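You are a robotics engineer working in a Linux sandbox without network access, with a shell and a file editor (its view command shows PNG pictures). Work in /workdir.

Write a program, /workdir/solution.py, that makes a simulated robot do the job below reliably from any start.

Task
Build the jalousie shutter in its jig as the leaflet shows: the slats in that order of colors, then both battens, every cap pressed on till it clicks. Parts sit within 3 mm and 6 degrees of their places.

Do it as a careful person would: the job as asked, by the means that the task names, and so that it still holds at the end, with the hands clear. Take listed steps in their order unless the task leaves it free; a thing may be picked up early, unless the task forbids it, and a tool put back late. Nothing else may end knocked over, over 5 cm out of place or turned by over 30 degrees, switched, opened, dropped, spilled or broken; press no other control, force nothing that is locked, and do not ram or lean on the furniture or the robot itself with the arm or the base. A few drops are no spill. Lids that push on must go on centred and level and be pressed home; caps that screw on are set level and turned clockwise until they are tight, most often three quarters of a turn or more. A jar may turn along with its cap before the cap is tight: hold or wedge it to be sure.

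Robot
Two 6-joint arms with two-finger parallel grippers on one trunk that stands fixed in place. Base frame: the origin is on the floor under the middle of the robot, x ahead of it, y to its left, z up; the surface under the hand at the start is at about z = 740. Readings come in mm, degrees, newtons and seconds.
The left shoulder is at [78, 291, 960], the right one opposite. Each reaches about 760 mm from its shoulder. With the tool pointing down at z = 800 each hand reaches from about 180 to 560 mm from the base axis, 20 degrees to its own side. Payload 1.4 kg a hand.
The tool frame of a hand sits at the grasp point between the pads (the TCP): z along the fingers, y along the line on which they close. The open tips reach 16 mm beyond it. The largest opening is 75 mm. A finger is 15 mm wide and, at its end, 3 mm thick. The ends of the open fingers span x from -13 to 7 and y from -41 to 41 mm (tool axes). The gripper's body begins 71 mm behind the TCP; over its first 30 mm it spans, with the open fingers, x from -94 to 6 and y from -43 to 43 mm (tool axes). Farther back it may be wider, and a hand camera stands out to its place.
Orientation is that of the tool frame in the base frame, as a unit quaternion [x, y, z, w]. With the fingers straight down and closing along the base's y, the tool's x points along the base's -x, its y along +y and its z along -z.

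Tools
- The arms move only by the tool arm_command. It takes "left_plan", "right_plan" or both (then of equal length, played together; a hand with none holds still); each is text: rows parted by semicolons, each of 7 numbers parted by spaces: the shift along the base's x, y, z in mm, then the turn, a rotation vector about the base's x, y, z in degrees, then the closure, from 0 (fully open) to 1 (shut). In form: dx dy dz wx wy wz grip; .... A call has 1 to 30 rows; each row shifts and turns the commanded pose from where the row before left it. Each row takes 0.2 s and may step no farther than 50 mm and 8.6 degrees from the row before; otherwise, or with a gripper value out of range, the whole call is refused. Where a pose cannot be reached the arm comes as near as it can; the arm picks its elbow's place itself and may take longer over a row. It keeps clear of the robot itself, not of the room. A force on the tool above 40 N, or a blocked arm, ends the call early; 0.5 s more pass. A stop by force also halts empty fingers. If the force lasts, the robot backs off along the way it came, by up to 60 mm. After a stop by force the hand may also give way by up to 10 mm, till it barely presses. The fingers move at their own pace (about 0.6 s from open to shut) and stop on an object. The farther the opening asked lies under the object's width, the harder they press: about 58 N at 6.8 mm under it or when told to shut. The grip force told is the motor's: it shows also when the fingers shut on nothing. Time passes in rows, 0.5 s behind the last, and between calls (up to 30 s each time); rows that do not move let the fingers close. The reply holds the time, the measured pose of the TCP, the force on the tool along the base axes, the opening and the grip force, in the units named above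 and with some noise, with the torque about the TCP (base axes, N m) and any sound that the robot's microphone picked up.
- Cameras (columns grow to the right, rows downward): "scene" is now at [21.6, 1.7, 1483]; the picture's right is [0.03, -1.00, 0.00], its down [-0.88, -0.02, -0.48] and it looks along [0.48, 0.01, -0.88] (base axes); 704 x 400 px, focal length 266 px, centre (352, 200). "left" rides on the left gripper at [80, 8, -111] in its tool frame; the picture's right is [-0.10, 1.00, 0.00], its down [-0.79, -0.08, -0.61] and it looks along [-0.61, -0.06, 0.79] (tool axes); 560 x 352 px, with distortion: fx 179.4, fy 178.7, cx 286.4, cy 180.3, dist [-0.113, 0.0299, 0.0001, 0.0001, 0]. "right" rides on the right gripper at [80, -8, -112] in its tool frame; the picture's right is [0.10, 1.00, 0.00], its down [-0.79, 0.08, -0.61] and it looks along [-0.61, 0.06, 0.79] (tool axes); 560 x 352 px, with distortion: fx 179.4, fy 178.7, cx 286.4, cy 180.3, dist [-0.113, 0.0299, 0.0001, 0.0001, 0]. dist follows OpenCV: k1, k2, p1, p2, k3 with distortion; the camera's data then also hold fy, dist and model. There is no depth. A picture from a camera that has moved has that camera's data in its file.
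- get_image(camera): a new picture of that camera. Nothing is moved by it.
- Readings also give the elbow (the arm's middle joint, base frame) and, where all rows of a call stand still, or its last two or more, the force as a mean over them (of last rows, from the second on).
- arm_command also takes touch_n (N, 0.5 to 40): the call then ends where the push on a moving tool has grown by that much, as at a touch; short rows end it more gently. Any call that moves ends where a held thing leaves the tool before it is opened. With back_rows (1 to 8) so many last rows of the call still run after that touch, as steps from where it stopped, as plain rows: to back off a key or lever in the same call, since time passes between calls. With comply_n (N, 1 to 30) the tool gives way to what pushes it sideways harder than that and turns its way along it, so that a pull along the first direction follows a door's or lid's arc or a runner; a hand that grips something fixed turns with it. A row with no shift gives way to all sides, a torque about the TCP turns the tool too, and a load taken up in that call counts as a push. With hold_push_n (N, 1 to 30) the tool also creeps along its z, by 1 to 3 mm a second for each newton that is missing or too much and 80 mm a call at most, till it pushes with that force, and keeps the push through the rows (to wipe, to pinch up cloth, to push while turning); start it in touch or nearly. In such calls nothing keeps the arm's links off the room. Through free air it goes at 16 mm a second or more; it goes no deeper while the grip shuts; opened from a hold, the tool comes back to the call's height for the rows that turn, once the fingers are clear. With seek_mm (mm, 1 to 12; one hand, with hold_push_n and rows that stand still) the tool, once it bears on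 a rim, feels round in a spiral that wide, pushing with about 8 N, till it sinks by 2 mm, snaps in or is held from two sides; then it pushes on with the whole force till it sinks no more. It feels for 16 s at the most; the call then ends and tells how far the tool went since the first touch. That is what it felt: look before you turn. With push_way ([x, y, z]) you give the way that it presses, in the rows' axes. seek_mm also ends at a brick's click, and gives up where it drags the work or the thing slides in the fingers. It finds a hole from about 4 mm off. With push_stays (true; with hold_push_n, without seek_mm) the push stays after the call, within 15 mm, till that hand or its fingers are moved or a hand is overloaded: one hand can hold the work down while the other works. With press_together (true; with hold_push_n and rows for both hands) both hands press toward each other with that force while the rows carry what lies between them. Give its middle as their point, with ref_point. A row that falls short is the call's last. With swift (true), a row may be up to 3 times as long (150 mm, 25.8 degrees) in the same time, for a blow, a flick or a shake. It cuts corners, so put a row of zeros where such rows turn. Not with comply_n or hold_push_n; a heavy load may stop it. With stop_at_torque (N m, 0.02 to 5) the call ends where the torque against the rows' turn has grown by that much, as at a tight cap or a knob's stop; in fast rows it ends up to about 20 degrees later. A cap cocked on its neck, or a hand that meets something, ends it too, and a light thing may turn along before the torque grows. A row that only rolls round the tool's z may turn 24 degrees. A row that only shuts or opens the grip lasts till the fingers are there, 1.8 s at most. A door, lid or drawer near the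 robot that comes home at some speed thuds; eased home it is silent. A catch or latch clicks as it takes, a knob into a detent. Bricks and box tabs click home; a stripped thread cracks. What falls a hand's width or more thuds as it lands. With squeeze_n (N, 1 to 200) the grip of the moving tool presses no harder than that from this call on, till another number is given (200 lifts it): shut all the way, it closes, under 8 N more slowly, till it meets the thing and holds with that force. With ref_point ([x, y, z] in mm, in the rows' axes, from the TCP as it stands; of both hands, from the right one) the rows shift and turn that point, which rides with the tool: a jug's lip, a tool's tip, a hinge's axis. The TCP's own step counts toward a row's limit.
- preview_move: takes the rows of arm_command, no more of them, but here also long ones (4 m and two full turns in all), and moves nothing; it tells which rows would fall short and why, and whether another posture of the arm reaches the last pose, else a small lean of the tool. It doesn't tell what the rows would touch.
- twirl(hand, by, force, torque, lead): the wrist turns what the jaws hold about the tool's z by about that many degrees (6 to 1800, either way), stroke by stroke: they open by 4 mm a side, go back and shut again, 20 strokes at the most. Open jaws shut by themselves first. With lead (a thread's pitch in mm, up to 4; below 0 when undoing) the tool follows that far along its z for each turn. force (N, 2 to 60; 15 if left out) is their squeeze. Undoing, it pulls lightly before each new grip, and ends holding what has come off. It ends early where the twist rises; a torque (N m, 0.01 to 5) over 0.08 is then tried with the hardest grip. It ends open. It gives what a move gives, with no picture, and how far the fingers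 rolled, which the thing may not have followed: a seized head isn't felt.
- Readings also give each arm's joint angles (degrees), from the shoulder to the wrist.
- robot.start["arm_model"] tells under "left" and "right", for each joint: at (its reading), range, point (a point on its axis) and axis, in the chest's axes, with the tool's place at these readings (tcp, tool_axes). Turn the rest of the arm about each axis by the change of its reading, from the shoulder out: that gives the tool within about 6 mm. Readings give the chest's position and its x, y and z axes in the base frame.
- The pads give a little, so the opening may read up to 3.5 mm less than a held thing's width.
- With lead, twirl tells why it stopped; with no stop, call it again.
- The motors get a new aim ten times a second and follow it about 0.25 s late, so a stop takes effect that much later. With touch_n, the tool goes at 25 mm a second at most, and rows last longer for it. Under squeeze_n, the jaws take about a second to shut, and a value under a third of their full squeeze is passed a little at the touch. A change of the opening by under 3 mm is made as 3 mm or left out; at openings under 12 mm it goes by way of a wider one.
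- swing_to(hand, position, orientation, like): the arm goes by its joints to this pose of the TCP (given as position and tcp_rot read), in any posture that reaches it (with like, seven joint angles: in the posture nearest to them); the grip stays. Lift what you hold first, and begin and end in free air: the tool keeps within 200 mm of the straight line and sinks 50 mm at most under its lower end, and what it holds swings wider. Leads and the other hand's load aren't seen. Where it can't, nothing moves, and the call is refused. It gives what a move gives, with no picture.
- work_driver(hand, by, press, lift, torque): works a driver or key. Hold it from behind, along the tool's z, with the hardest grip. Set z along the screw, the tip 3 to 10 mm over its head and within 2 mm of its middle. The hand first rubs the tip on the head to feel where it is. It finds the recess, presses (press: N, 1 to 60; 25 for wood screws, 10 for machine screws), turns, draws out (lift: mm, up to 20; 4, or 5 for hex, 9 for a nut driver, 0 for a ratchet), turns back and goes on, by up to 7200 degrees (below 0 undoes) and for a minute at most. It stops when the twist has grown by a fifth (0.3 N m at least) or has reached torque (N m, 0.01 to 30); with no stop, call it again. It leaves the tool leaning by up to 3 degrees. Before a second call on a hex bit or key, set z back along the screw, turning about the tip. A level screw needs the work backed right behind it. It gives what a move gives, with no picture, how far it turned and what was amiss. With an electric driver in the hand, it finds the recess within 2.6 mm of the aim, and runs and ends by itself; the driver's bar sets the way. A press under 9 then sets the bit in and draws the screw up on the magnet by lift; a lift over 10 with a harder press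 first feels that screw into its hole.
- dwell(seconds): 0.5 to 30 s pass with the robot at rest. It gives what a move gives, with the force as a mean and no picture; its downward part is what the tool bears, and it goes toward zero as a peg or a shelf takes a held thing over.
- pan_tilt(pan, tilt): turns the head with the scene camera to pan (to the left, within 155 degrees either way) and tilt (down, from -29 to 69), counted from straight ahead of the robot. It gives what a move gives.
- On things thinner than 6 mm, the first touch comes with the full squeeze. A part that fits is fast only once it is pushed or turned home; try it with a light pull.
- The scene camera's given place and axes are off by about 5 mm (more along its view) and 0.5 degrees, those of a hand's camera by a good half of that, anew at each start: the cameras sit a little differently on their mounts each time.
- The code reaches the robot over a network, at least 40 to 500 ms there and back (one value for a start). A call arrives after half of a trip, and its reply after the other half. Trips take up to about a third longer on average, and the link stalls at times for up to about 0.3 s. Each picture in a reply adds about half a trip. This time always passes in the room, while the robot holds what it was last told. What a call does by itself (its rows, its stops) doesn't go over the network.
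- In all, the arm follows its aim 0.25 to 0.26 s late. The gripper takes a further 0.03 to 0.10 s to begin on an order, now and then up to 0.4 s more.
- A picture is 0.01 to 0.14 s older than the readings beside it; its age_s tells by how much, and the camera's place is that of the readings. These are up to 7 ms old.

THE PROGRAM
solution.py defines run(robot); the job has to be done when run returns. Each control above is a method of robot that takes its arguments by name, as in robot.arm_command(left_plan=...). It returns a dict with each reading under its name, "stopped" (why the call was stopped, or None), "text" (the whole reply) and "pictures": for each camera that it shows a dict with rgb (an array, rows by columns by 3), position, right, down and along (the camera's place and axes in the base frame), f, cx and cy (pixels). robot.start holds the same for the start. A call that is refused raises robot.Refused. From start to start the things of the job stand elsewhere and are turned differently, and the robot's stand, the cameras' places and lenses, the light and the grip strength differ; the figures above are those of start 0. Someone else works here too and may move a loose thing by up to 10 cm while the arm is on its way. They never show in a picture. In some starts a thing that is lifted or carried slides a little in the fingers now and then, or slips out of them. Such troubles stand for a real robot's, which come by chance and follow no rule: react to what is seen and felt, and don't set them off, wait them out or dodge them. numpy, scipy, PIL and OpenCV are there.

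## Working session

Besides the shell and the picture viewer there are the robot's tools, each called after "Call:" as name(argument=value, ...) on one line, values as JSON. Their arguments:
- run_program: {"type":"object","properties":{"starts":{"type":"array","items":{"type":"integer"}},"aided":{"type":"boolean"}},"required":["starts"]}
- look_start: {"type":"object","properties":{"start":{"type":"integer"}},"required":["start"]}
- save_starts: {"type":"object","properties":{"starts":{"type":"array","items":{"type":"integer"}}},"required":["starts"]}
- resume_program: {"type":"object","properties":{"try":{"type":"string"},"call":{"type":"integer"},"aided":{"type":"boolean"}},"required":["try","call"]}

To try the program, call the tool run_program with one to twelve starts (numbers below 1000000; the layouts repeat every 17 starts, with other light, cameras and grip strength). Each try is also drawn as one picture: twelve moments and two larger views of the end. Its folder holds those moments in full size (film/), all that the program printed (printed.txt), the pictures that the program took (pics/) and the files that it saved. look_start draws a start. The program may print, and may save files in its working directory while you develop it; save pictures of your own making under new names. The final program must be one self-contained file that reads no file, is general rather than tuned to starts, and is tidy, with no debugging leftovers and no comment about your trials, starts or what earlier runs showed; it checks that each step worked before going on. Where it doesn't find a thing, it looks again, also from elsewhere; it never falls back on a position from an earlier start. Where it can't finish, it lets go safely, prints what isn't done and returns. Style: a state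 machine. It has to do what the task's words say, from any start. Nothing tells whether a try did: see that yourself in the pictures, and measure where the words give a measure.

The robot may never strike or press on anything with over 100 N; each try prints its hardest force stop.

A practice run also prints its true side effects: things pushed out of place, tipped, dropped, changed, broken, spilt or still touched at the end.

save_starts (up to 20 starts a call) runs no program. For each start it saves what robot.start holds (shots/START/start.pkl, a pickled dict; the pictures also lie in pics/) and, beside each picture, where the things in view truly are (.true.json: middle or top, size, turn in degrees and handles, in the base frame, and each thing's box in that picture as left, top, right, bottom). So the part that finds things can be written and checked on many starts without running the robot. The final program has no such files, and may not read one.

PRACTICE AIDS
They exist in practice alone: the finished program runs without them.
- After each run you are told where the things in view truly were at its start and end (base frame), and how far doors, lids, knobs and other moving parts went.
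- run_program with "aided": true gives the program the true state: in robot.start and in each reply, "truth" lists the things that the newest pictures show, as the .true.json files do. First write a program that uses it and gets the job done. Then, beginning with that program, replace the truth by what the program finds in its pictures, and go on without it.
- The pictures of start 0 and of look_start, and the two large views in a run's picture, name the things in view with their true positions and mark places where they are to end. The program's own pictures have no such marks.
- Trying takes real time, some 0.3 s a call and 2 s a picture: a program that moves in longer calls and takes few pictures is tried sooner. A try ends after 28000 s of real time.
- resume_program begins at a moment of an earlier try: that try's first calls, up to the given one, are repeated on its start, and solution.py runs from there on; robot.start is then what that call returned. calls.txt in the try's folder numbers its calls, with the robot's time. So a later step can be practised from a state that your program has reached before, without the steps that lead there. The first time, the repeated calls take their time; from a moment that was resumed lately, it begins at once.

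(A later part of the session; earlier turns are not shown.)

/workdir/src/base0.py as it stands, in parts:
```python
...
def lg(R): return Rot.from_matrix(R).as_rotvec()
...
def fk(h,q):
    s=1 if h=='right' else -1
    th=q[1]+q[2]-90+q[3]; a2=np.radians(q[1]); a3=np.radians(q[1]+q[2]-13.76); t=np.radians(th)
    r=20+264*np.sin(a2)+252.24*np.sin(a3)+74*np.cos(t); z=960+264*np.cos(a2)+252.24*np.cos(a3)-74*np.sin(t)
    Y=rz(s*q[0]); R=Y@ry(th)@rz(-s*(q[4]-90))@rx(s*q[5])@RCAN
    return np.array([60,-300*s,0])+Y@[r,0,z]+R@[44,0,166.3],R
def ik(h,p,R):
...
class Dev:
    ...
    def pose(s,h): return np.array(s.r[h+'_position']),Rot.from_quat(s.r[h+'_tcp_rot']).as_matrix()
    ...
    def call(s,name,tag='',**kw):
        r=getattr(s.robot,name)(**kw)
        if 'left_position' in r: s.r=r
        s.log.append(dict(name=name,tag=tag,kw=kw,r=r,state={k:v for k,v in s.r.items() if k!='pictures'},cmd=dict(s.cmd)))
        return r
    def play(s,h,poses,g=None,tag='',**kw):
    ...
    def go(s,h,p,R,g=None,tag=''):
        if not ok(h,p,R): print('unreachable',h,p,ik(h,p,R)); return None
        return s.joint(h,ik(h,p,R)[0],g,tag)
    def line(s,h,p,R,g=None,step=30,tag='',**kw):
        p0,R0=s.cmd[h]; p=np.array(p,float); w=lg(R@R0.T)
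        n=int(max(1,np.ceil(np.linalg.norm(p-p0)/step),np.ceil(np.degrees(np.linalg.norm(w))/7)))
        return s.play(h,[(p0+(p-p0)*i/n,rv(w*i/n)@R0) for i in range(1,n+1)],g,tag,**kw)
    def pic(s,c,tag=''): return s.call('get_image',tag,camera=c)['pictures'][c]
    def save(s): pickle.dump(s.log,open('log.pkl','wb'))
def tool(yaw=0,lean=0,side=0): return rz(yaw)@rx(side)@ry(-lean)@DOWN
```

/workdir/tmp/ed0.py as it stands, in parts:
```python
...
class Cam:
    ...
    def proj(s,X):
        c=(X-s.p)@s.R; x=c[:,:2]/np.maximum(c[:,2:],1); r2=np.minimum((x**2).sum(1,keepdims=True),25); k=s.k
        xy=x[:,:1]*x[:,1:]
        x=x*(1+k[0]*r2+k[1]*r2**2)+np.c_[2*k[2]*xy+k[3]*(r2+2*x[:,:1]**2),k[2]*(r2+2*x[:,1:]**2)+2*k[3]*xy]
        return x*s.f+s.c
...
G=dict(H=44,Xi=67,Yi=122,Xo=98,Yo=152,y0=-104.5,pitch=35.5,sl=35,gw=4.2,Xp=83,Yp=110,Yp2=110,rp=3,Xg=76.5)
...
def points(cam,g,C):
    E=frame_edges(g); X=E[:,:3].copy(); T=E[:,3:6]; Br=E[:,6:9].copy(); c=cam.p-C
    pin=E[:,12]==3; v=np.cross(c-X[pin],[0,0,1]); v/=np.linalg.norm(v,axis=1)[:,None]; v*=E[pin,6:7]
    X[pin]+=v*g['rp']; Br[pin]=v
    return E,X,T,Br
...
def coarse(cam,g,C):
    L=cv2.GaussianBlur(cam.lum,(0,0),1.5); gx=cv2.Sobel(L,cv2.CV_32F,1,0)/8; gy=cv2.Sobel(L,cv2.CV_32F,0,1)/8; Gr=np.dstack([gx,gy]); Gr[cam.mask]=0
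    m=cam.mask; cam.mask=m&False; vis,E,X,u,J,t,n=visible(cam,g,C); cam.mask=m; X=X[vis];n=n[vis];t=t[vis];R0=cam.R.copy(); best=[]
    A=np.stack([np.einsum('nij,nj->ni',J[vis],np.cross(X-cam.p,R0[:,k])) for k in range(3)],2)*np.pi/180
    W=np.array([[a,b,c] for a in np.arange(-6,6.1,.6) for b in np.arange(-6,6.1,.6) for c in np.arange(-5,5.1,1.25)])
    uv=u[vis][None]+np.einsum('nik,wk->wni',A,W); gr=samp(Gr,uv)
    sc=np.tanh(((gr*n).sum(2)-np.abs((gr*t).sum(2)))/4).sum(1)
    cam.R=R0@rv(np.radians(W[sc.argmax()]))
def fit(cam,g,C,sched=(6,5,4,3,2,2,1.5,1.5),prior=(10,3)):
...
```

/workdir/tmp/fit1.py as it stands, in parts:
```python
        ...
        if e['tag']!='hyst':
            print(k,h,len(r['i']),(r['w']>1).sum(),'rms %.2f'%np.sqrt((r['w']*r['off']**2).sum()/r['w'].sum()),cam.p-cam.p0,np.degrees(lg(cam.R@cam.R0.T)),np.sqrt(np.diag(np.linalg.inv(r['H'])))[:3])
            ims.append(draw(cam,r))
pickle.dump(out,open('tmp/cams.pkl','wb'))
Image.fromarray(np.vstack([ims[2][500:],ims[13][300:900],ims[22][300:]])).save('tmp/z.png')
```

View /workdir/tmp/z.png

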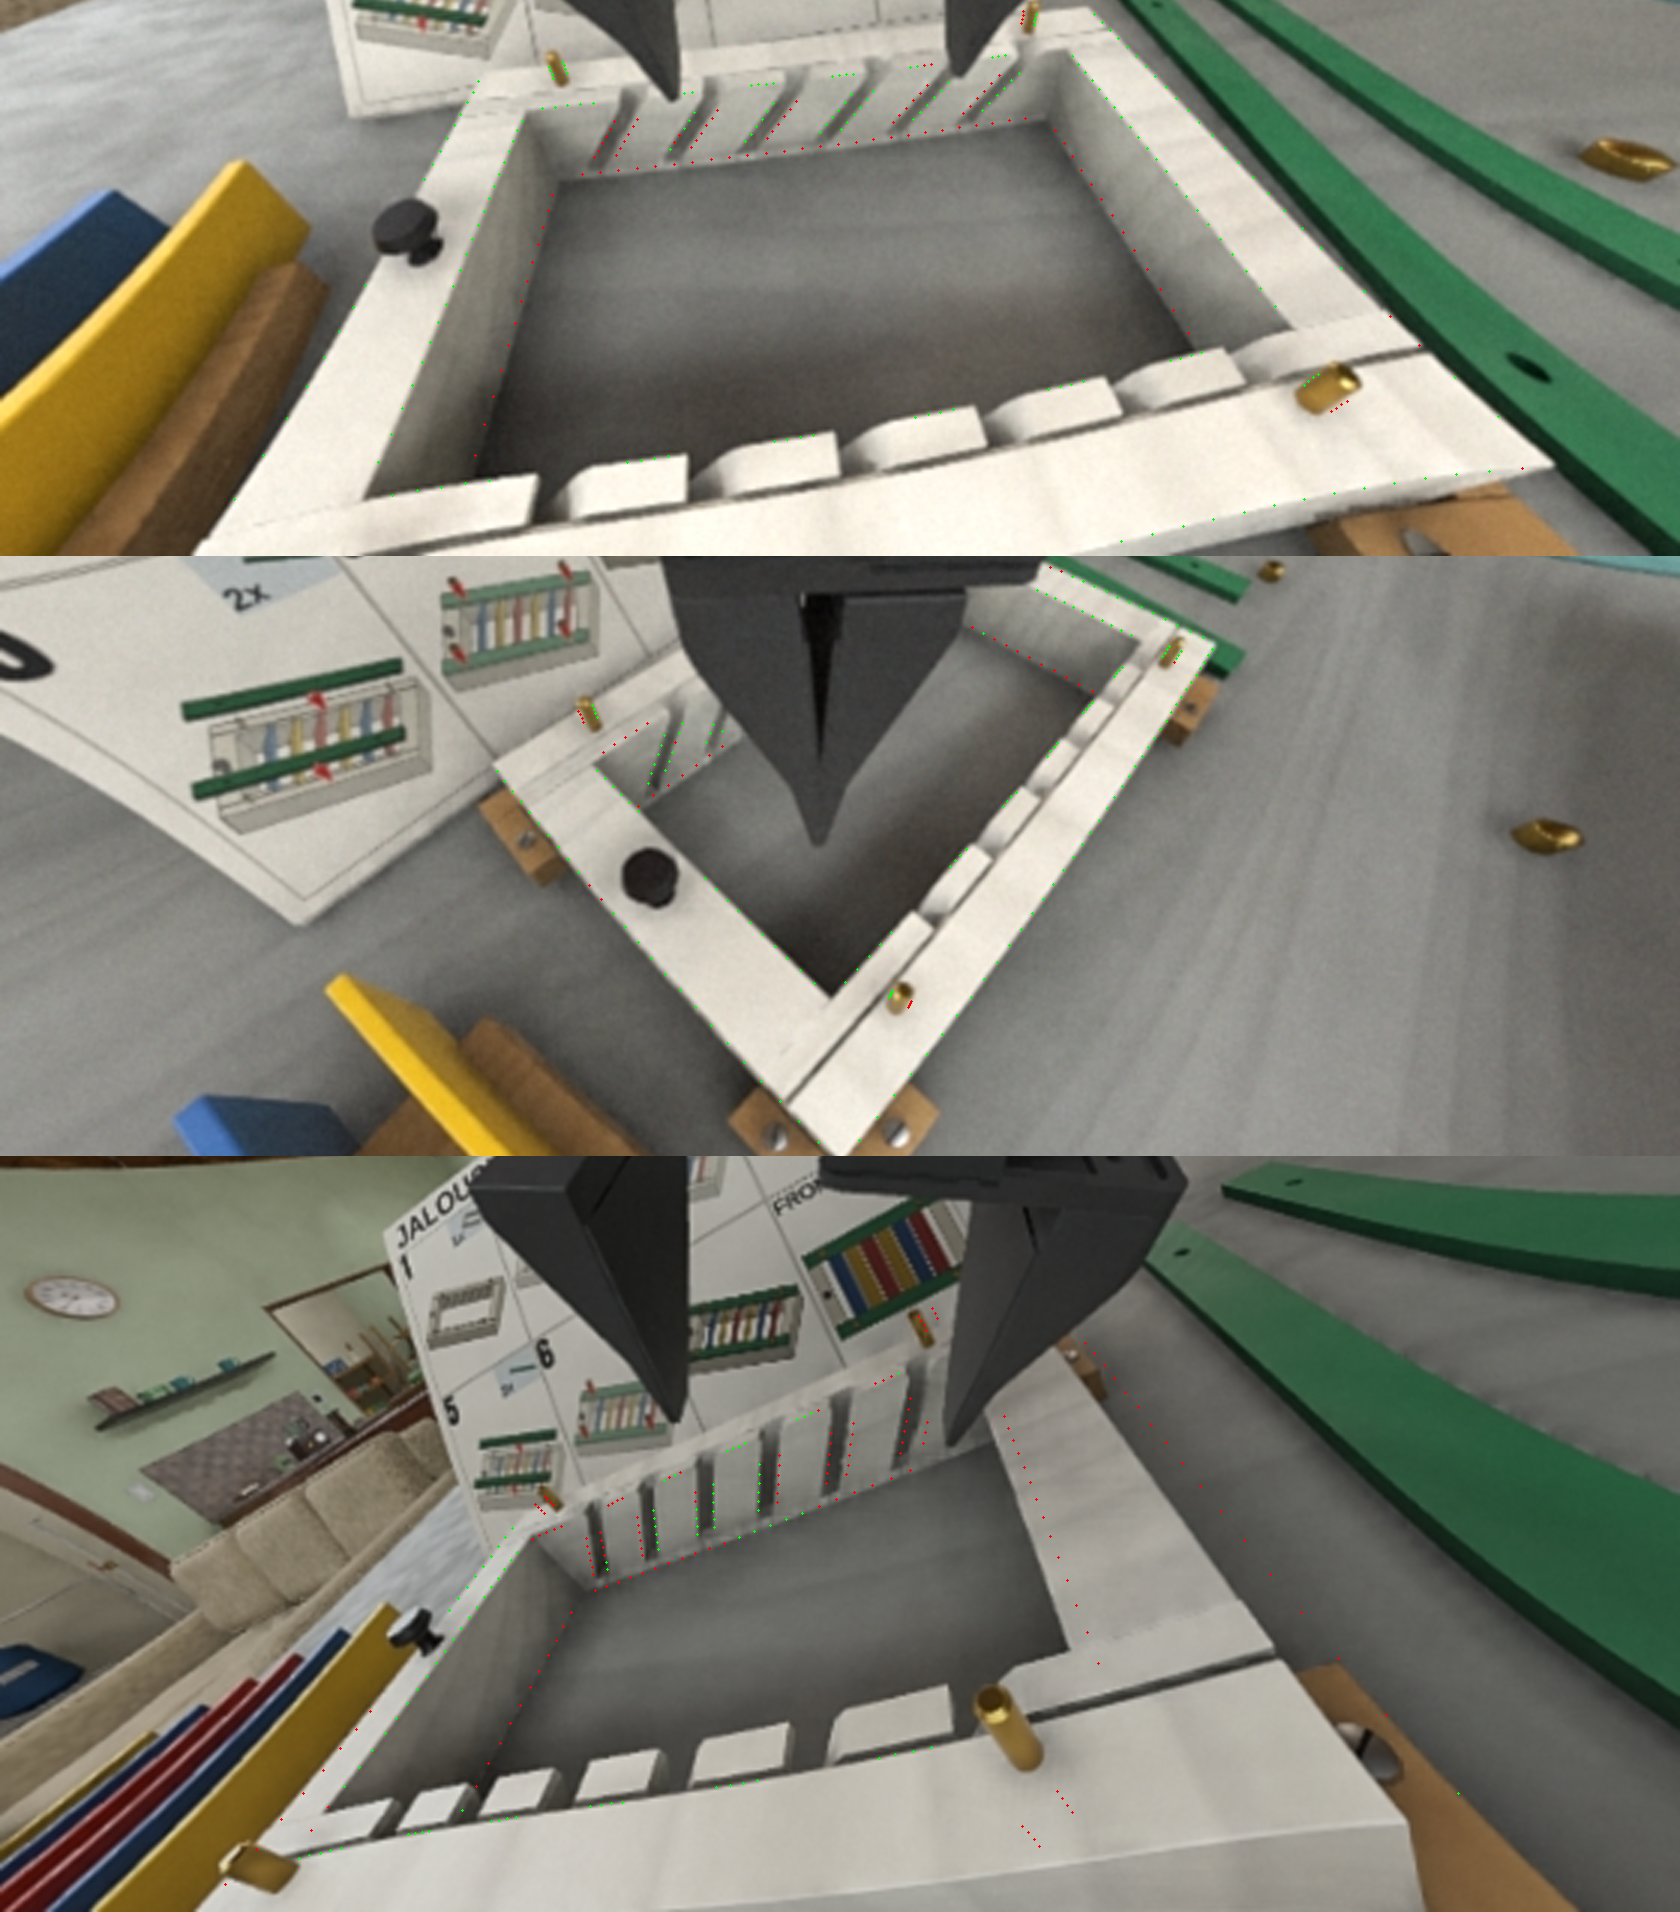

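```bash
cd /workdir; cat > tmp/fit2.py <<'EOF'
import sys; sys.path.insert(0,'tmp')
from ed0 import *
from PIL import Image
C=np.array([545,80,740.]); out=pickle.load(open('tmp/cams.pkl','rb'))
V=[o for o in out if o[2]!='hyst']
for k,h,tag,cam,st in V:
    if h=='right':
        cam.p=cam.p0+[-8,-5,-4]; cam.R=cam.R0.copy(); coarse(cam,G,C); fit(cam,G,C)
keys=['H','Xi','Yi','y0','pitch','sl','gw','Xp','Yp','Yp2','rp']
for it in range(7):
    Hs=np.eye(len(keys))*.01; b=np.zeros(len(keys)); tot=0
    for k,h,tag,cam,st in V:
        r=fit(cam,G,C,sched=(3,2,2) if it<4 else (2,1.5)); i=r['i']
        u0=cam.proj(points(cam,G,C)[1][i]+C); B=[]
        for key in keys:
            g=dict(G); g[key]+=.01; B.append(((cam.proj(points(cam,g,C)[1][i]+C)-u0)*r['n']).sum(1)/.01)
        B=np.array(B).T; w=r['w']; AB=r['A'].T@(B*w[:,None])
        Hs+=B.T@(B*w[:,None])-AB.T@np.linalg.solve(r['H'],AB); b+=B.T@(w*r['off']); tot+=(w>1).sum()
    d=np.linalg.solve(Hs,b)
    for key,v in zip(keys,d): G[key]+=v*1.3
    print(tot,{k:round(float(G[k]),2) for k in keys})
for k,h,tag,cam,st in V:
    r=fit(cam,G,C,sched=(2,1.5)); print(k,h,len(r['i']),(r['w']>1).sum(),'rms %.2f'%np.sqrt((r['w']*r['off']**2).sum()/r['w'].sum()),cam.p-cam.p0,np.degrees(lg(cam.R@cam.R0.T)))
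pickle.dump((out,G),open('tmp/cams2.pkl','wb'))
def ortho(cam,P):
    uv=cam.proj(P.reshape(-1,3)+C).reshape(P.shape[:2]+(2,)).astype(np.float32)
    return cv2.remap(cam.rgb,uv[...,0],uv[...,1],cv2.INTER_CUBIC)
s=6; Y=np.arange(150,-150,-1/s); Z=np.arange(62,-3,-1/s); ims=[]
cams={o[0]:o[3] for o in V}
for k in(26,28,32): ims.append(ortho(cams[k],np.dstack([np.full((len(Z),len(Y)),G['Xi']),*np.meshgrid(Y,Z)])))
X=np.arange(-58,-100,-1/s)
for k in(18,34,181,183):
    yy,xx=np.meshgrid(Y,X); ims.append(ortho(cams[k],np.dstack([xx,yy,np.full(xx.shape,G['H'])])))
im=np.vstack(ims).copy()
for y in range(-140,141,10):
    for r in (0,390,780,1170,1422,1674,1926): cv2.line(im,((150-y)*s,r),((150-y)*s,r+8),(255,0,255)); cv2.putText(im,str(y),((150-y)*s-10,r+20),0,.4,(255,0,255))
Image.fromarray(im).save('tmp/z.png')
EOF
python3 tmp/fit2.py
```

```text
5204 {'H': 46.24, 'Xi': 66.7, 'Yi': 121.93, 'y0': -105.11, 'pitch': 36.06, 'sl': 34.96, 'gw': 3.68, 'Xp': 82.47, 'Yp': 109.81, 'Yp2': 110.19, 'rp': 2.85}
6181 {'H': 46.56, 'Xi': 66.72, 'Yi': 121.96, 'y0': -104.97, 'pitch': 35.98, 'sl': 35.05, 'gw': 3.8, 'Xp': 82.49, 'Yp': 109.82, 'Yp2': 110.18, 'rp': 2.83}
6257 {'H': 46.68, 'Xi': 66.72, 'Yi': 121.96, 'y0': -104.98, 'pitch': 35.98, 'sl': 35.05, 'gw': 3.79, 'Xp': 82.49, 'Yp': 109.82, 'Yp2': 110.18, 'rp': 2.83}
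6318 {'H': 46.72, 'Xi': 66.72, 'Yi': 121.95, 'y0': -104.98, 'pitch': 35.98, 'sl': 35.05, 'gw': 3.79, 'Xp': 82.48, 'Yp': 109.82, 'Yp2': 110.19, 'rp': 2.82}
6119 {'H': 46.77, 'Xi': 66.71, 'Yi': 121.95, 'y0': -104.98, 'pitch': 35.98, 'sl': 35.04, 'gw': 3.79, 'Xp': 82.48, 'Yp': 109.8, 'Yp2': 110.19, 'rp': 2.81}
6144 {'H': 46.8, 'Xi': 66.71, 'Yi': 121.94, 'y0': -104.99, 'pitch': 35.98, 'sl': 35.04, 'gw': 3.79, 'Xp': 82.48, 'Yp': 109.8, 'Yp2': 110.19, 'rp': 2.8}
6151 {'H': 46.81, 'Xi': 66.71, 'Yi': 121.94, 'y0': -104.99, 'pitch': 35.99, 'sl': 35.04, 'gw': 3.79, 'Xp': 82.47, 'Yp': 109.8, 'Yp2': 110.2, 'rp': 2.8}
14 left 342 304 rms 0.15 [2.54 4.   1.81] [-0.4   0.58 -1.93]
16 left 304 281 rms 0.12 [3.39 5.29 1.49] [ 0.06  0.72 -1.52]
18 left 296 265 rms 0.12 [2.37 5.8  0.8 ] [ 0.26  0.82 -2.07]
20 left 246 205 rms 0.11 [1.71 4.58 1.01] [ 0.51  0.87 -2.01]
22 left 209 175 rms 0.11 [1.97 6.29 0.24] [ 0.47  1.07 -1.56]
24 left 189 157 rms 0.12 [2.17 6.54 1.6 ] [ 0.09  0.76 -1.6 ]
26 left 210 166 rms 0.13 [ 2.5   6.57 -0.47] [ 0.74  1.13 -1.95]
28 left 187 148 rms 0.13 [ 2.75  5.95 -0.24] [ 1.06  0.92 -2.05]
30 left 197 162 rms 0.15 [ 0.88  6.64 -0.31] [ 0.95  1.13 -1.88]
32 left 208 126 rms 0.17 [ 1.83  6.08 -1.2 ] [ 1.51  0.58 -2.02]
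34 left 276 243 rms 0.13 [ 2.82  5.51 -0.09] [ 0.33  0.85 -1.76]
36 left 255 229 rms 0.13 [3.81 4.87 1.25] [-0.57  0.48 -1.46]
38 left 281 250 rms 0.13 [3.79 3.89 1.11] [-0.42  0.48 -1.72]
40 left 197 176 rms 0.15 [ 3.76  1.91 -2.47] [-0.89  0.37 -1.64]
42 left 227 202 rms 0.15 [ 4.58  2.   -1.46] [-0.1   0.66 -1.49]
44 left 279 217 rms 0.16 [ 4.77 -0.2  -1.17] [ 0.15  0.42 -1.75]
46 left 254 226 rms 0.15 [ 3.67 -1.11 -2.27] [-0.34  0.43 -1.76]
48 left 225 184 rms 0.17 [2.86 6.43 1.93] [ 1.14  1.78 -1.62]
50 left 334 294 rms 0.13 [1.52 4.01 0.48] [ 0.68  0.75 -1.99]
52 left 338 289 rms 0.14 [2.13 5.72 1.79] [ 0.56  0.86 -1.79]
177 right 335 307 rms 0.11 [-9.69 -3.28 -1.6 ] [ 3.43 -0.74 -1.25]
179 right 301 283 rms 0.12 [-8.79 -3.87 -0.79] [ 3.26 -0.53 -0.74]
181 right 264 235 rms 0.13 [-8.37 -6.44  1.99] [ 2.59 -0.69 -0.71]
183 right 259 213 rms 0.15 [-9.83 -4.92  3.59] [ 2.68 -0.5  -0.16]
185 right 244 208 rms 0.15 [-9.11 -5.06  1.61] [ 2.61 -0.16  0.  ]
187 right 265 239 rms 0.15 [-6.35 -6.81 -0.63] [ 3.06 -0.81 -0.74]
189 right 177 168 rms 0.17 [-5.33 -6.9  -2.4 ] [ 2.89  0.05 -1.58]
191 right 232 209 rms 0.12 [-5.73 -7.46 -2.96] [ 2.78  0.1  -0.88]
```

View /workdir/tmp/z.png

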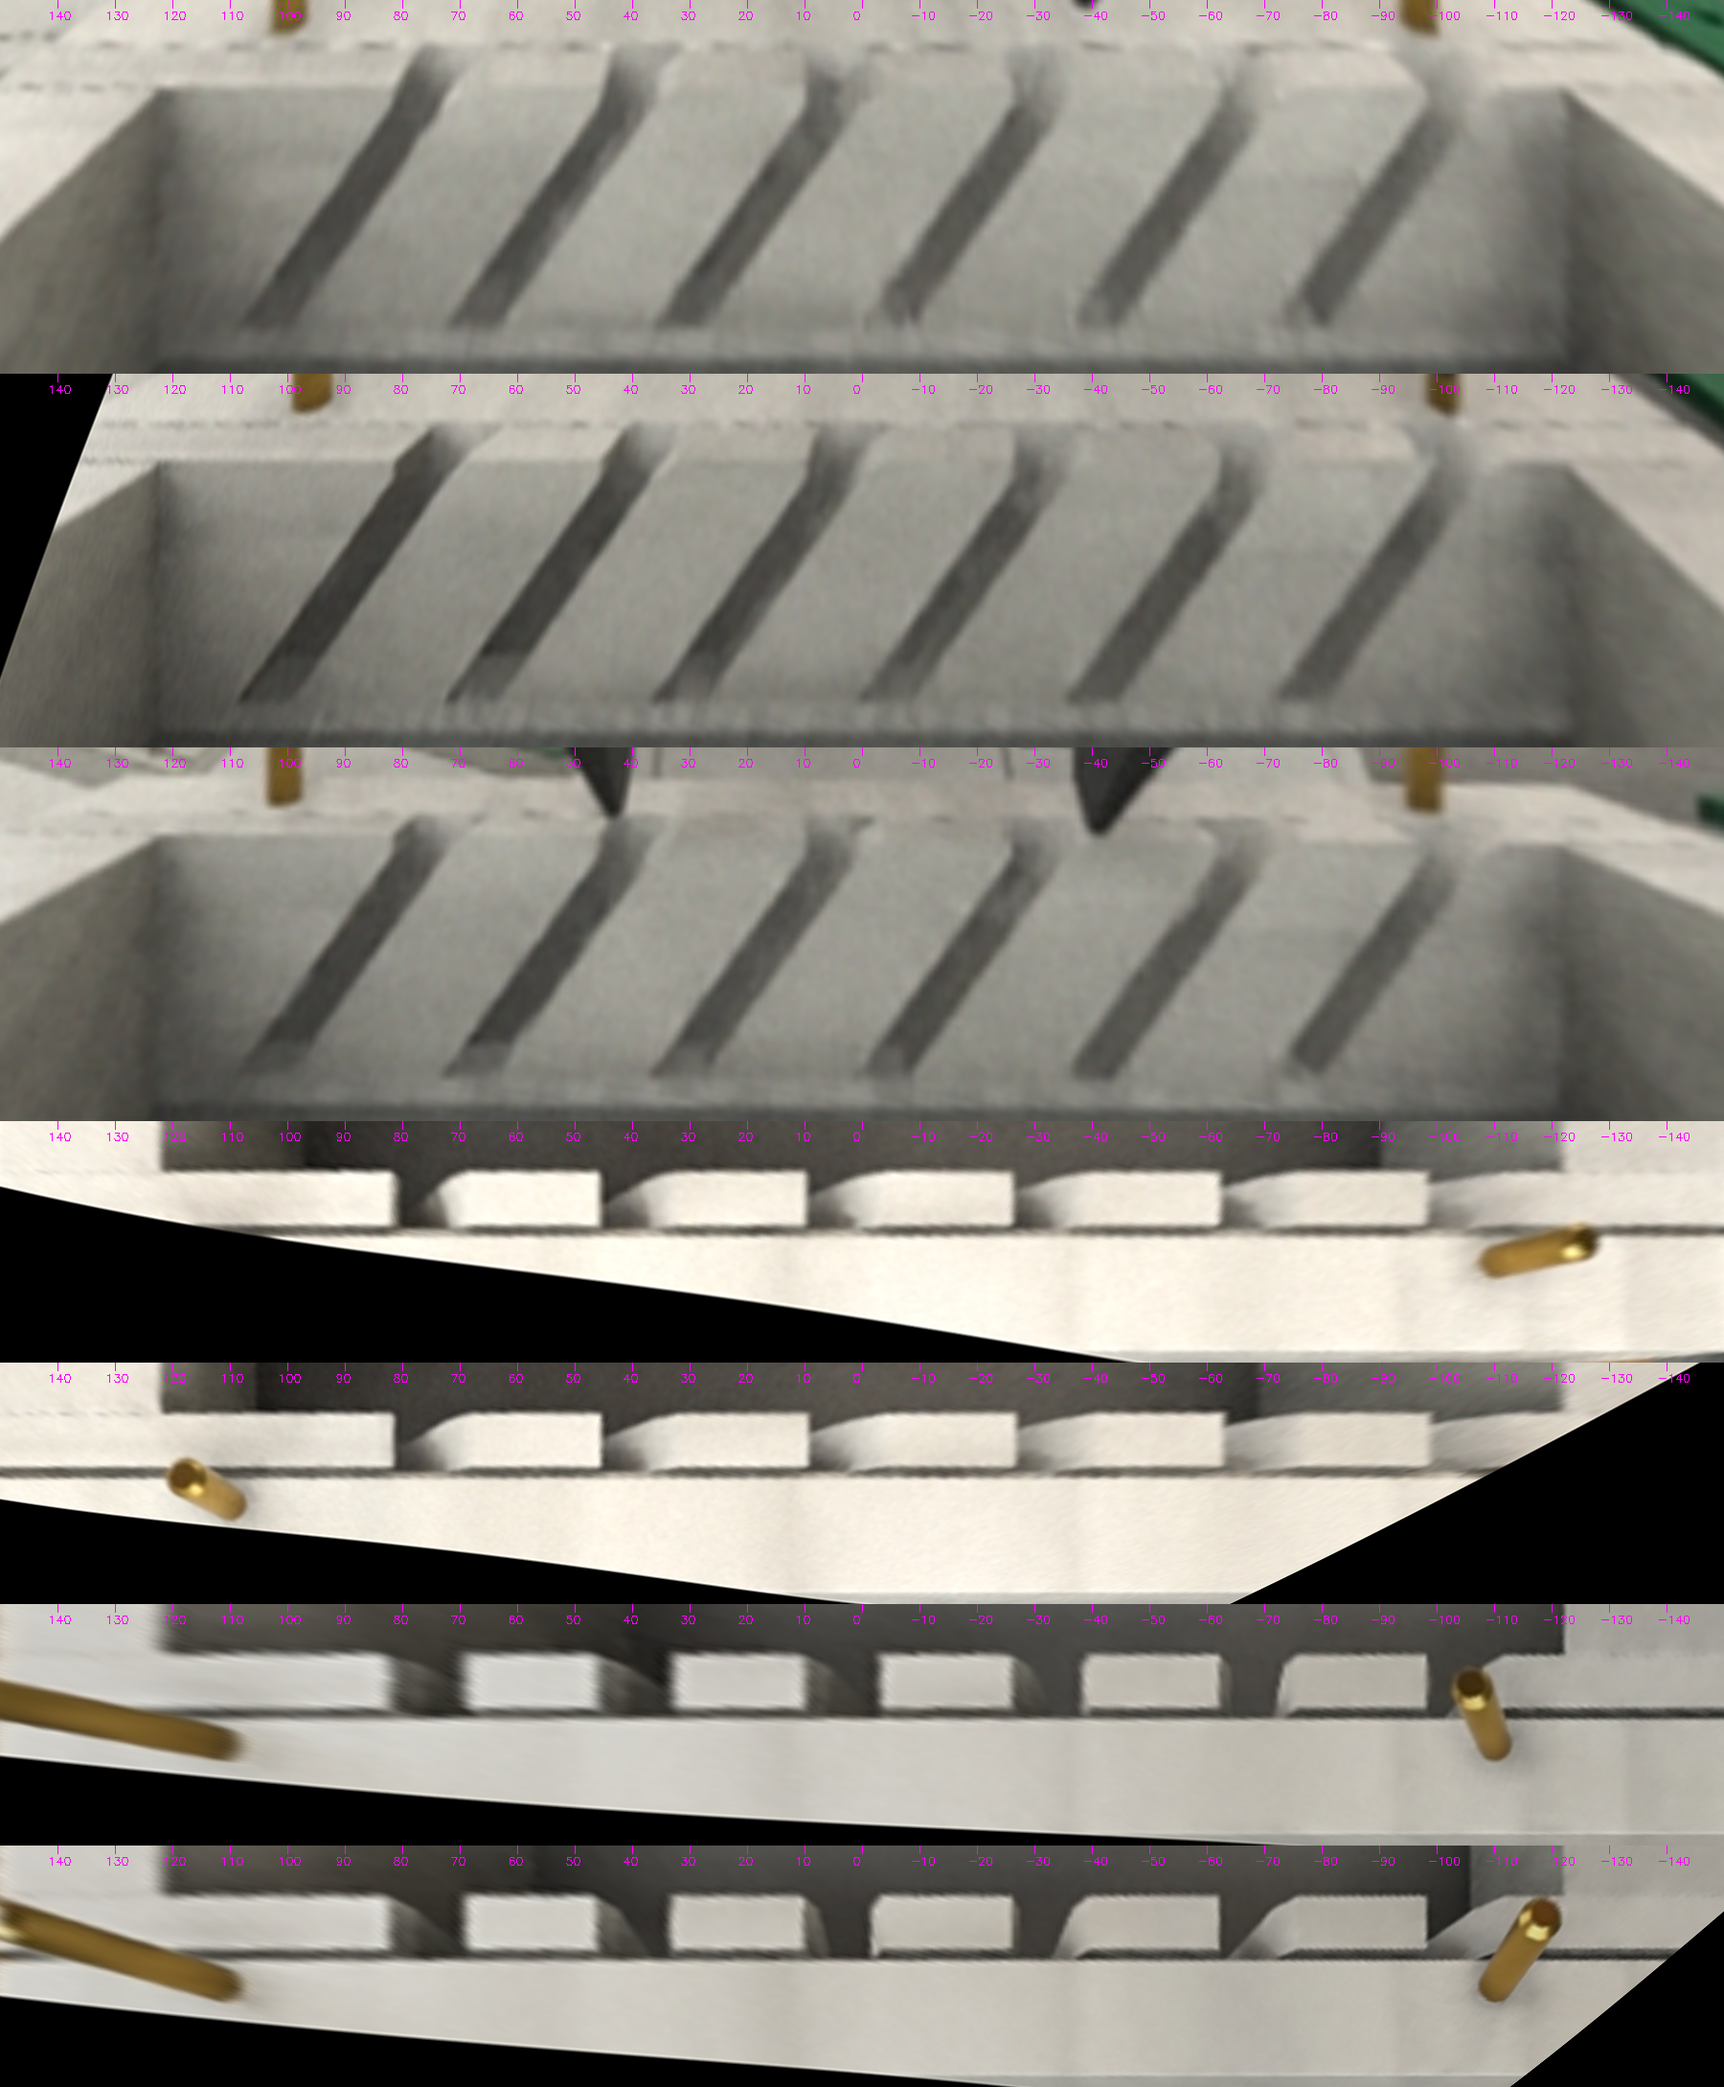

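```bash
cd /workdir; cat > tmp/fit3.py <<'EOF'
import sys; sys.path.insert(0,'tmp')
from ed0 import *
C=np.array([545,80,740.]); out,G=pickle.load(open('tmp/cams2.pkl','rb'))
G.update(H=47,Xi=66.7,Yi=122,y0=-105,pitch=36,sl=35,gw=3.8,Xp=82.5,Yp=110,Yp2=110,rp=2.8)
L=pickle.load(open('runs/005_start0/log.pkl','rb'))
def axes(h,q):
    p,R=fk(h,q); A=[];
    for i in range(6):
        d=np.zeros(6); d[i]=1e-3; p2,R2=fk(h,q+d); A.append(np.r_[(p2-p),lg(R2@R.T)]/1e-3)
    return p,R,np.array(A).T
D=[]
for k,h,tag,cam,st in out:
    r=fit(cam,G,C,sched=(3,2,2,1.5))
    q=np.array(st[h+'_joint angles'])[[0,1,3,4,5,6]]; p,R,J=axes(h,q)
    J=J.copy(); J[:3]+=np.cross(J[3:].T,cam.p0-p).T
    qc=ik(h,*L[k]['cmd'][h])[0]
    e=np.r_[cam.p-cam.p0,lg(cam.R@cam.R0.T)]
    D.append((k,h,tag,q,qc,J,e,r['H'],R,cam.p0))
    if tag=='hyst': print(k,q,'qerr',q-qc,'true-read',np.linalg.solve(J,e),e[:3],np.degrees(e[3:]))
pickle.dump(D,open('tmp/D.pkl','wb'))
EOF
python3 tmp/fit3.py
```

```text
54 [23.9 37.  85.4 34.5 99.5 21.5] qerr [-0.07 -0.06 -0.42  0.87 -0.66 -0.59] true-read [-0.54  0.61 -1.17  1.14 -0.81 -2.19] [2.63 6.49 1.7 ] [ 0.48  0.82 -1.76]
56 [24.2 37.  85.6 34.1 99.9 22.1] qerr [-0.02  0.19 -0.47  0.84 -0.64 -0.37] true-read [-0.52  0.73 -1.22  1.13 -0.79 -2.18] [2.78 6.31 1.16] [ 0.52  0.86 -1.77]
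58 [ 24.3  37.   85.7  33.7 100.2  22.2] qerr [-0.17  0.44 -0.62  0.82 -0.71 -0.64] true-read [-0.5   0.7  -1.12  1.09 -0.78 -2.17] [2.4  6.29 0.97] [ 0.56  0.9  -1.78]
60 [ 24.8  36.7  86.3  33.2 100.8  22.9] qerr [ 0.08  0.39 -0.27  0.69 -0.49 -0.32] true-read [-0.5   0.72 -1.09  1.09 -0.8  -2.21] [2.25 6.35 0.72] [ 0.6   0.97 -1.82]
62 [ 24.9  36.7  86.1  33.  101.   23.1] qerr [-0.07  0.64 -0.72  0.87 -0.66 -0.49] true-read [-0.57  0.64 -0.94  0.97 -0.87 -2.24] [2.17 6.93 0.63] [ 0.56  0.96 -1.79]
64 [ 25.2  36.2  86.9  32.4 101.8  23.6] qerr [-0.02  0.39 -0.17  0.64 -0.24 -0.37] true-read [-0.45  0.66 -1.02  1.05 -0.78 -2.25] [1.96 6.25 0.86] [ 0.67  0.95 -1.88]
66 [ 25.3  36.1  86.8  32.3 101.8  23.8] qerr [-0.17  0.54 -0.52  0.92 -0.61 -0.54] true-read [-0.52  0.68 -1.03  1.07 -0.78 -2.23] [2.1  6.64 0.74] [ 0.69  0.98 -1.79]
68 [ 25.7  35.9  87.   32.1 102.3  24.1] qerr [-0.02  0.59 -0.57  1.09 -0.49 -0.62] true-read [-0.54  0.75 -1.1   1.1  -0.79 -2.25] [2.34 6.67 0.58] [ 0.72  1.01 -1.78]
70 [ 25.9  35.6  87.3  31.6 102.6  24.7] qerr [-0.07  0.54 -0.52  0.97 -0.56 -0.39] true-read [-0.58  0.71 -1.    0.98 -0.83 -2.29] [2.34 6.98 0.41] [ 0.71  0.97 -1.79]
72 [ 26.2  35.6  87.3  31.3 103.1  24.8] qerr [-0.02  0.79 -0.77  1.04 -0.44 -0.67] true-read [-0.56  0.75 -1.06  1.02 -0.84 -2.3 ] [2.36 6.85 0.36] [ 0.74  1.02 -1.82]
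74 [ 26.   35.6  87.4  31.2 103.1  24.8] qerr [ 0.03  0.54 -0.42  0.57 -0.06 -0.29] true-read [-0.22  0.64 -0.95  0.96 -0.74 -2.24] [1.12 5.   0.57] [ 0.76  0.92 -2.07]
76 [ 25.8  35.6  87.5  31.1 103.   24.8] qerr [ 0.08  0.29 -0.07  0.09  0.21  0.08] true-read [-0.2   0.59 -0.92  0.96 -0.67 -2.22] [0.97 4.95 0.73] [ 0.8   0.88 -2.05]
78 [ 25.6  35.6  87.4  31.1 102.8  24.7] qerr [ 0.13  0.04  0.08 -0.28  0.39  0.36] true-read [-0.29  0.6  -0.98  1.   -0.72 -2.16] [1.37 5.27 0.92] [ 0.73  0.87 -1.92]
80 [ 25.5  35.6  87.3  31.1 102.7  24.5] qerr [ 0.28 -0.21  0.23 -0.66  0.66  0.53] true-read [-0.2   0.59 -0.98  0.98 -0.65 -2.17] [1.2  4.79 0.94] [ 0.77  0.82 -1.98]
82 [ 25.2  35.7  87.   31.4 102.4  24.4] qerr [ 0.23 -0.36  0.18 -0.73  0.74  0.81] true-read [-0.19  0.52 -1.    0.98 -0.62 -2.14] [1.28 4.67 1.37] [ 0.74  0.72 -1.96]
84 [ 24.8  36.   86.9  31.7 101.6  23.8] qerr [ 0.08 -0.31  0.33 -0.81  0.31  0.58] true-read [-0.22  0.58 -1.09  1.02 -0.69 -2.16] [1.63 4.75 1.4 ] [ 0.65  0.74 -1.99]
86 [ 24.7  36.3  86.6  32.2 101.5  23.5] qerr [ 0.23 -0.26  0.28 -0.68  0.59  0.66] true-read [-0.21  0.58 -1.08  1.01 -0.64 -2.14] [1.65 4.64 1.38] [ 0.67  0.72 -1.95]
88 [ 24.4  36.6  86.2  32.7 101.1  22.9] qerr [ 0.18 -0.21  0.13 -0.56  0.56  0.43] true-read [-0.19  0.52 -0.98  0.98 -0.64 -2.18] [1.32 4.74 1.34] [ 0.66  0.74 -2.02]
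90 [ 24.   36.8  86.   32.9 100.5  22.7] qerr [ 0.03 -0.26  0.18 -0.73  0.34  0.61] true-read [-0.17  0.58 -1.09  1.06 -0.61 -2.09] [1.48 4.45 1.43] [ 0.64  0.72 -1.95]
92 [ 24.   36.9  86.   33.2 100.4  22.4] qerr [ 0.28 -0.41  0.43 -0.81  0.61  0.68] true-read [-0.21  0.55 -1.1   1.1  -0.66 -2.12] [1.58 4.64 1.7 ] [ 0.6   0.75 -1.97]
94 [23.6 37.4 85.5 33.7 99.8 22. ] qerr [ 0.13 -0.16  0.18 -0.68  0.39  0.66] true-read [-0.2   0.61 -1.16  1.1  -0.66 -2.1 ] [1.68 4.51 1.51] [ 0.57  0.75 -1.97]
96 [23.3 37.4 85.4 33.9 99.3 21.4] qerr [ 0.08 -0.41  0.33 -0.86  0.26  0.43] true-read [-0.21  0.56 -1.09  1.07 -0.68 -2.1 ] [1.57 4.63 1.56] [ 0.53  0.73 -1.97]
98 [23.2 37.8 85.  34.4 99.2 21.1] qerr [ 0.23 -0.26  0.18 -0.73  0.54  0.51] true-read [-0.18  0.57 -1.14  1.11 -0.6  -2.05] [1.7 4.4 1.7] [ 0.55  0.7  -1.92]
100 [22.7 38.  84.8 34.7 98.6 20.9] qerr [-0.02 -0.31  0.23 -0.81  0.31  0.68] true-read [-0.17  0.58 -1.12  1.11 -0.62 -2.03] [1.53 4.32 1.53] [ 0.52  0.73 -1.92]
102 [22.6 38.5 84.  35.7 98.4 20.3] qerr [ 0.13 -0.06 -0.32 -0.18  0.49  0.46] true-read [-0.21  0.63 -1.22  1.15 -0.7  -2.09] [1.86 4.49 1.65] [ 0.44  0.76 -1.97]
104 [22.4 38.6 84.  35.9 98.2 20. ] qerr [ 0.18 -0.21 -0.07 -0.36  0.66  0.53] true-read [-0.17  0.62 -1.23  1.15 -0.69 -2.05] [1.82 4.18 1.75] [ 0.41  0.74 -1.97]
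106 [22.1 38.9 83.8 36.1 97.7 19.6] qerr [ 0.13 -0.16 -0.02 -0.53  0.54  0.51] true-read [-0.21  0.63 -1.22  1.12 -0.68 -2.04] [2.04 4.43 1.6 ] [ 0.39  0.71 -1.92]
108 [21.9 39.2 83.4 36.5 97.3 19.2] qerr [ 0.18 -0.11 -0.17 -0.51  0.51  0.48] true-read [-0.17  0.63 -1.23  1.17 -0.65 -2.01] [1.85 4.19 1.68] [ 0.41  0.72 -1.92]
110 [21.7 39.5 83.3 36.8 97.  19. ] qerr [ 0.23 -0.06 -0.02 -0.58  0.59  0.66] true-read [-0.21  0.56 -1.05  1.02 -0.68 -2.07] [1.72 4.63 1.4 ] [ 0.36  0.69 -1.95]
112 [21.4 39.6 83.2 37.  96.6 18.6] qerr [ 0.18 -0.21  0.13 -0.76  0.56  0.63] true-read [-0.22  0.6  -1.15  1.04 -0.7  -2.07] [2.08 4.56 1.46] [ 0.32  0.65 -1.95]
114 [21.5 39.6 83.5 37.4 96.5 18.4] qerr [0.03 0.04 0.18 0.02 0.09 0.06] true-read [-0.51  0.72 -1.23  1.12 -0.83 -2.19] [2.81 6.27 1.18] [ 0.26  0.82 -1.82]
116 [21.6 39.5 83.5 37.4 96.5 18.4] qerr [-0.12  0.19 -0.07  0.39 -0.29 -0.32] true-read [-0.54  0.73 -1.18  1.11 -0.79 -2.12] [2.76 6.41 0.92] [ 0.29  0.85 -1.71]
118 [21.9 39.4 83.6 37.3 96.7 18.6] qerr [-0.07  0.34 -0.22  0.67 -0.46 -0.49] true-read [-0.53  0.74 -1.13  1.08 -0.88 -2.15] [2.61 6.39 0.74] [ 0.25  0.91 -1.77]
120 [22.3 39.1 84.  36.7 97.1 19. ] qerr [ 0.08  0.29 -0.07  0.44 -0.44 -0.47] true-read [-0.52  0.8  -1.17  1.09 -0.81 -2.13] [2.7  6.29 0.47] [ 0.34  0.92 -1.74]
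122 [22.6 39.1 84.  36.6 97.5 19.6] qerr [ 0.13  0.54 -0.32  0.72 -0.41 -0.24] true-read [-0.52  0.77 -1.17  1.1  -0.84 -2.15] [2.63 6.27 0.7 ] [ 0.33  0.92 -1.77]
124 [22.8 38.9 84.1 36.2 97.9 19.7] qerr [ 0.08  0.59 -0.47  0.69 -0.39 -0.52] true-read [-0.56  0.76 -1.15  1.12 -0.83 -2.16] [2.63 6.59 0.69] [ 0.38  0.95 -1.73]
126 [23.  38.5 84.5 35.9 98.4 20.2] qerr [ 0.03  0.44 -0.32  0.77 -0.26 -0.39] true-read [-0.51  0.79 -1.2   1.13 -0.82 -2.14] [2.61 6.21 0.73] [ 0.4   0.95 -1.76]
128 [23.1 38.1 84.8 35.6 98.5 20.5] qerr [-0.12  0.29 -0.27  0.84 -0.54 -0.47] true-read [-0.54  0.75 -1.15  1.12 -0.8  -2.17] [2.56 6.49 0.78] [ 0.44  0.94 -1.75]
130 [23.4 38.1 84.8 35.3 98.9 20.7] qerr [-0.07  0.54 -0.52  0.92 -0.51 -0.64] true-read [-0.55  0.7  -1.09  1.09 -0.84 -2.19] [2.47 6.66 0.86] [ 0.43  0.95 -1.77]
132 [23.6 37.5 85.6 34.4 99.1 21.2] qerr [-0.12  0.19  0.03  0.39 -0.69 -0.52] true-read [-0.51  0.74 -1.12  1.1  -0.82 -2.17] [2.4  6.36 0.7 ] [ 0.48  0.95 -1.78]
134 [23.9 37.5 85.4 34.4 99.5 21.6] qerr [-0.07  0.44 -0.42  0.77 -0.66 -0.49] true-read [-0.55  0.75 -1.12  1.1  -0.84 -2.18] [2.47 6.6  0.67] [ 0.49  0.98 -1.76]
136 [ 24.3  37.3  85.7  34.1 100.3  22.2] qerr [ 0.08  0.49 -0.37  0.84 -0.24 -0.27] true-read [-0.52  0.72 -1.06  1.04 -0.81 -2.19] [2.31 6.48 0.57] [ 0.54  0.96 -1.78]
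138 [21.3 39.4 83.5 36.8 96.7 18.8] qerr [ 0.08 -0.41  0.43 -0.96  0.66  0.83] true-read [-0.21  0.57 -1.15  1.05 -0.67 -2.02] [2.02 4.44 1.65] [ 0.32  0.63 -1.9 ]
140 [24.1 37.1 85.8 34.5 99.3 21.5] qerr [-0.12  0.29 -0.27  1.24 -1.24 -0.97] true-read [-0.42  0.78 -1.22  1.19 -0.81 -2.21] [2.19 5.83 0.89] [ 0.53  0.98 -1.91]
142 [21.4 39.3 83.7 36.3 97.1 19.1] qerr [ 0.18 -0.51  0.63 -1.46  1.06  1.13] true-read [-0.36  0.59 -1.15  1.04 -0.62 -1.98] [2.47 5.24 1.51] [ 0.37  0.63 -1.7 ]
144 [24.1 37.  86.  34.3 99.2 21.5] qerr [-0.12  0.19 -0.07  1.04 -1.34 -0.97] true-read [-0.35  0.71 -1.07  1.11 -0.81 -2.21] [1.66 5.56 0.71] [ 0.54  0.97 -1.98]
146 [23.8 37.  86.1 33.5 99.8 22.1] qerr [ 0.08 -0.31  0.53 -0.51  0.01  0.38] true-read [-0.18  0.64 -1.07  1.06 -0.7  -2.09] [1.39 4.44 1.06] [ 0.55  0.83 -1.99]
148 [23.3 37.4 85.4 34.  99.4 21.6] qerr [ 0.08 -0.41  0.33 -0.76  0.36  0.63] true-read [-0.28  0.59 -1.14  1.09 -0.7  -2.11] [1.91 4.99 1.61] [ 0.51  0.74 -1.91]
150 [22.9 38.1 84.6 35.  98.9 21. ] qerr [ 0.18 -0.21  0.03 -0.51  0.61  0.78] true-read [-0.19  0.6  -1.15  1.11 -0.65 -2.05] [1.66 4.38 1.54] [ 0.49  0.75 -1.93]
152 [22.4 38.5 84.2 35.6 98.1 20.2] qerr [ 0.18 -0.31  0.13 -0.66  0.56  0.73] true-read [-0.21  0.6  -1.15  1.05 -0.69 -2.08] [1.93 4.47 1.51] [ 0.41  0.68 -1.96]
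154 [22.6 38.6 84.5 35.9 97.9 20. ] qerr [-0.12  0.29 -0.07  0.39 -0.39 -0.22] true-read [-0.54  0.73 -1.14  1.08 -0.8  -2.16] [2.61 6.51 0.78] [ 0.39  0.9  -1.74]
156 [23.1 38.3 84.7 35.5 98.4 20.3] qerr [-0.12  0.49 -0.37  0.74 -0.64 -0.67] true-read [-0.53  0.74 -1.11  1.08 -0.82 -2.17] [2.51 6.47 0.69] [ 0.42  0.93 -1.77]
158 [23.6 37.8 85.2 34.7 99.2 21.1] qerr [-0.12  0.49 -0.37  0.69 -0.59 -0.62] true-read [-0.58  0.75 -1.19  1.17 -0.87 -2.23] [2.66 6.78 0.95] [ 0.46  0.98 -1.79]
160 [ 24.1  37.5  85.3  34.4 100.   21.8] qerr [-0.12  0.69 -0.77  1.14 -0.54 -0.67] true-read [-0.55  0.75 -1.16  1.12 -0.8  -2.19] [2.56 6.6  0.81] [ 0.54  0.96 -1.75]
```

```bash
cd /workdir; cat > tmp/e3.py <<'EOF'
np.set_printoptions(suppress=True,linewidth=200,precision=1)
def run(robot):
    d=Dev(robot)
    def show(h,t=''):
        p,R=d.pose(h); pc,Rc=d.cmd[h]
        print(t,d.r['t'],'p',p,'e',p-pc,np.degrees(lg(R@Rc.T)),'qe',d.q(h)-ik(h,pc,Rc)[0],'F',d.r[h+'_force'],d.r[h+'_ft_torque'],d.r['stopped'])
    d.go('left',[300,450,950],tool())
    d.go('right',[400,-330,850],tool(0,20),1); show('right','move')
    for i in range(8): d.call('dwell',seconds=.5); show('right','dwell')
    for i in range(8): d.line('right',*d.cmd['right']); show('right','zero')
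    for lean,x in [(0,360),(42,560)]:
        R=tool(0,lean); y=-350 if lean else -330
        d.go('right',[x,y,800],R); d.line('right',[x,y,770],R,step=5); show('right','hover')
        for i in range(14):
            d.line('right',d.cmd['right'][0]+[0,0,-3],R); show('right','down')
            if d.r['stopped']: break
        d.line('right',[x,y,800],R,step=10); d.line('right',*d.cmd['right']); show('right','up')
        d.line('right',[x,y,735],R,step=5,touch_n=4); show('right','touch'); print(d.r['text'][:300])
        d.line('right',*d.cmd['right']); show('right','zero')
        d.line('right',*d.cmd['right']); show('right','zero')
        d.play('right',[d.cmd['right']]*15,hold_push_n=20,push_way=[0,0,-1]); show('right','push'); print(d.r['text'])
        d.line('right',*d.cmd['right']); show('right','zero')
        d.line('right',d.cmd['right'][0]+[0,0,60],R,step=10); d.line('right',*d.cmd['right']); show('right','up')
        d.cmd['right']=d.pose('right')
    # side views of the right gripper
    P=np.array([400,-40,900.])
    for yaw,g in [(0,0),(0,1),(90,0),(90,1)]:
        d.go('right',P,tool(yaw,0),g)
        for lp,ly,ll in [([380,110,960],-70,15),([400,110,1000],-70,15)]:
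            if d.go('left',lp,tool(ly,ll),1): d.pic('left','side')
        d.pic('scene','side')
    d.save()
EOF
cat src/base0.py tmp/e3.py > solution.py
```

```text
(no output)
```

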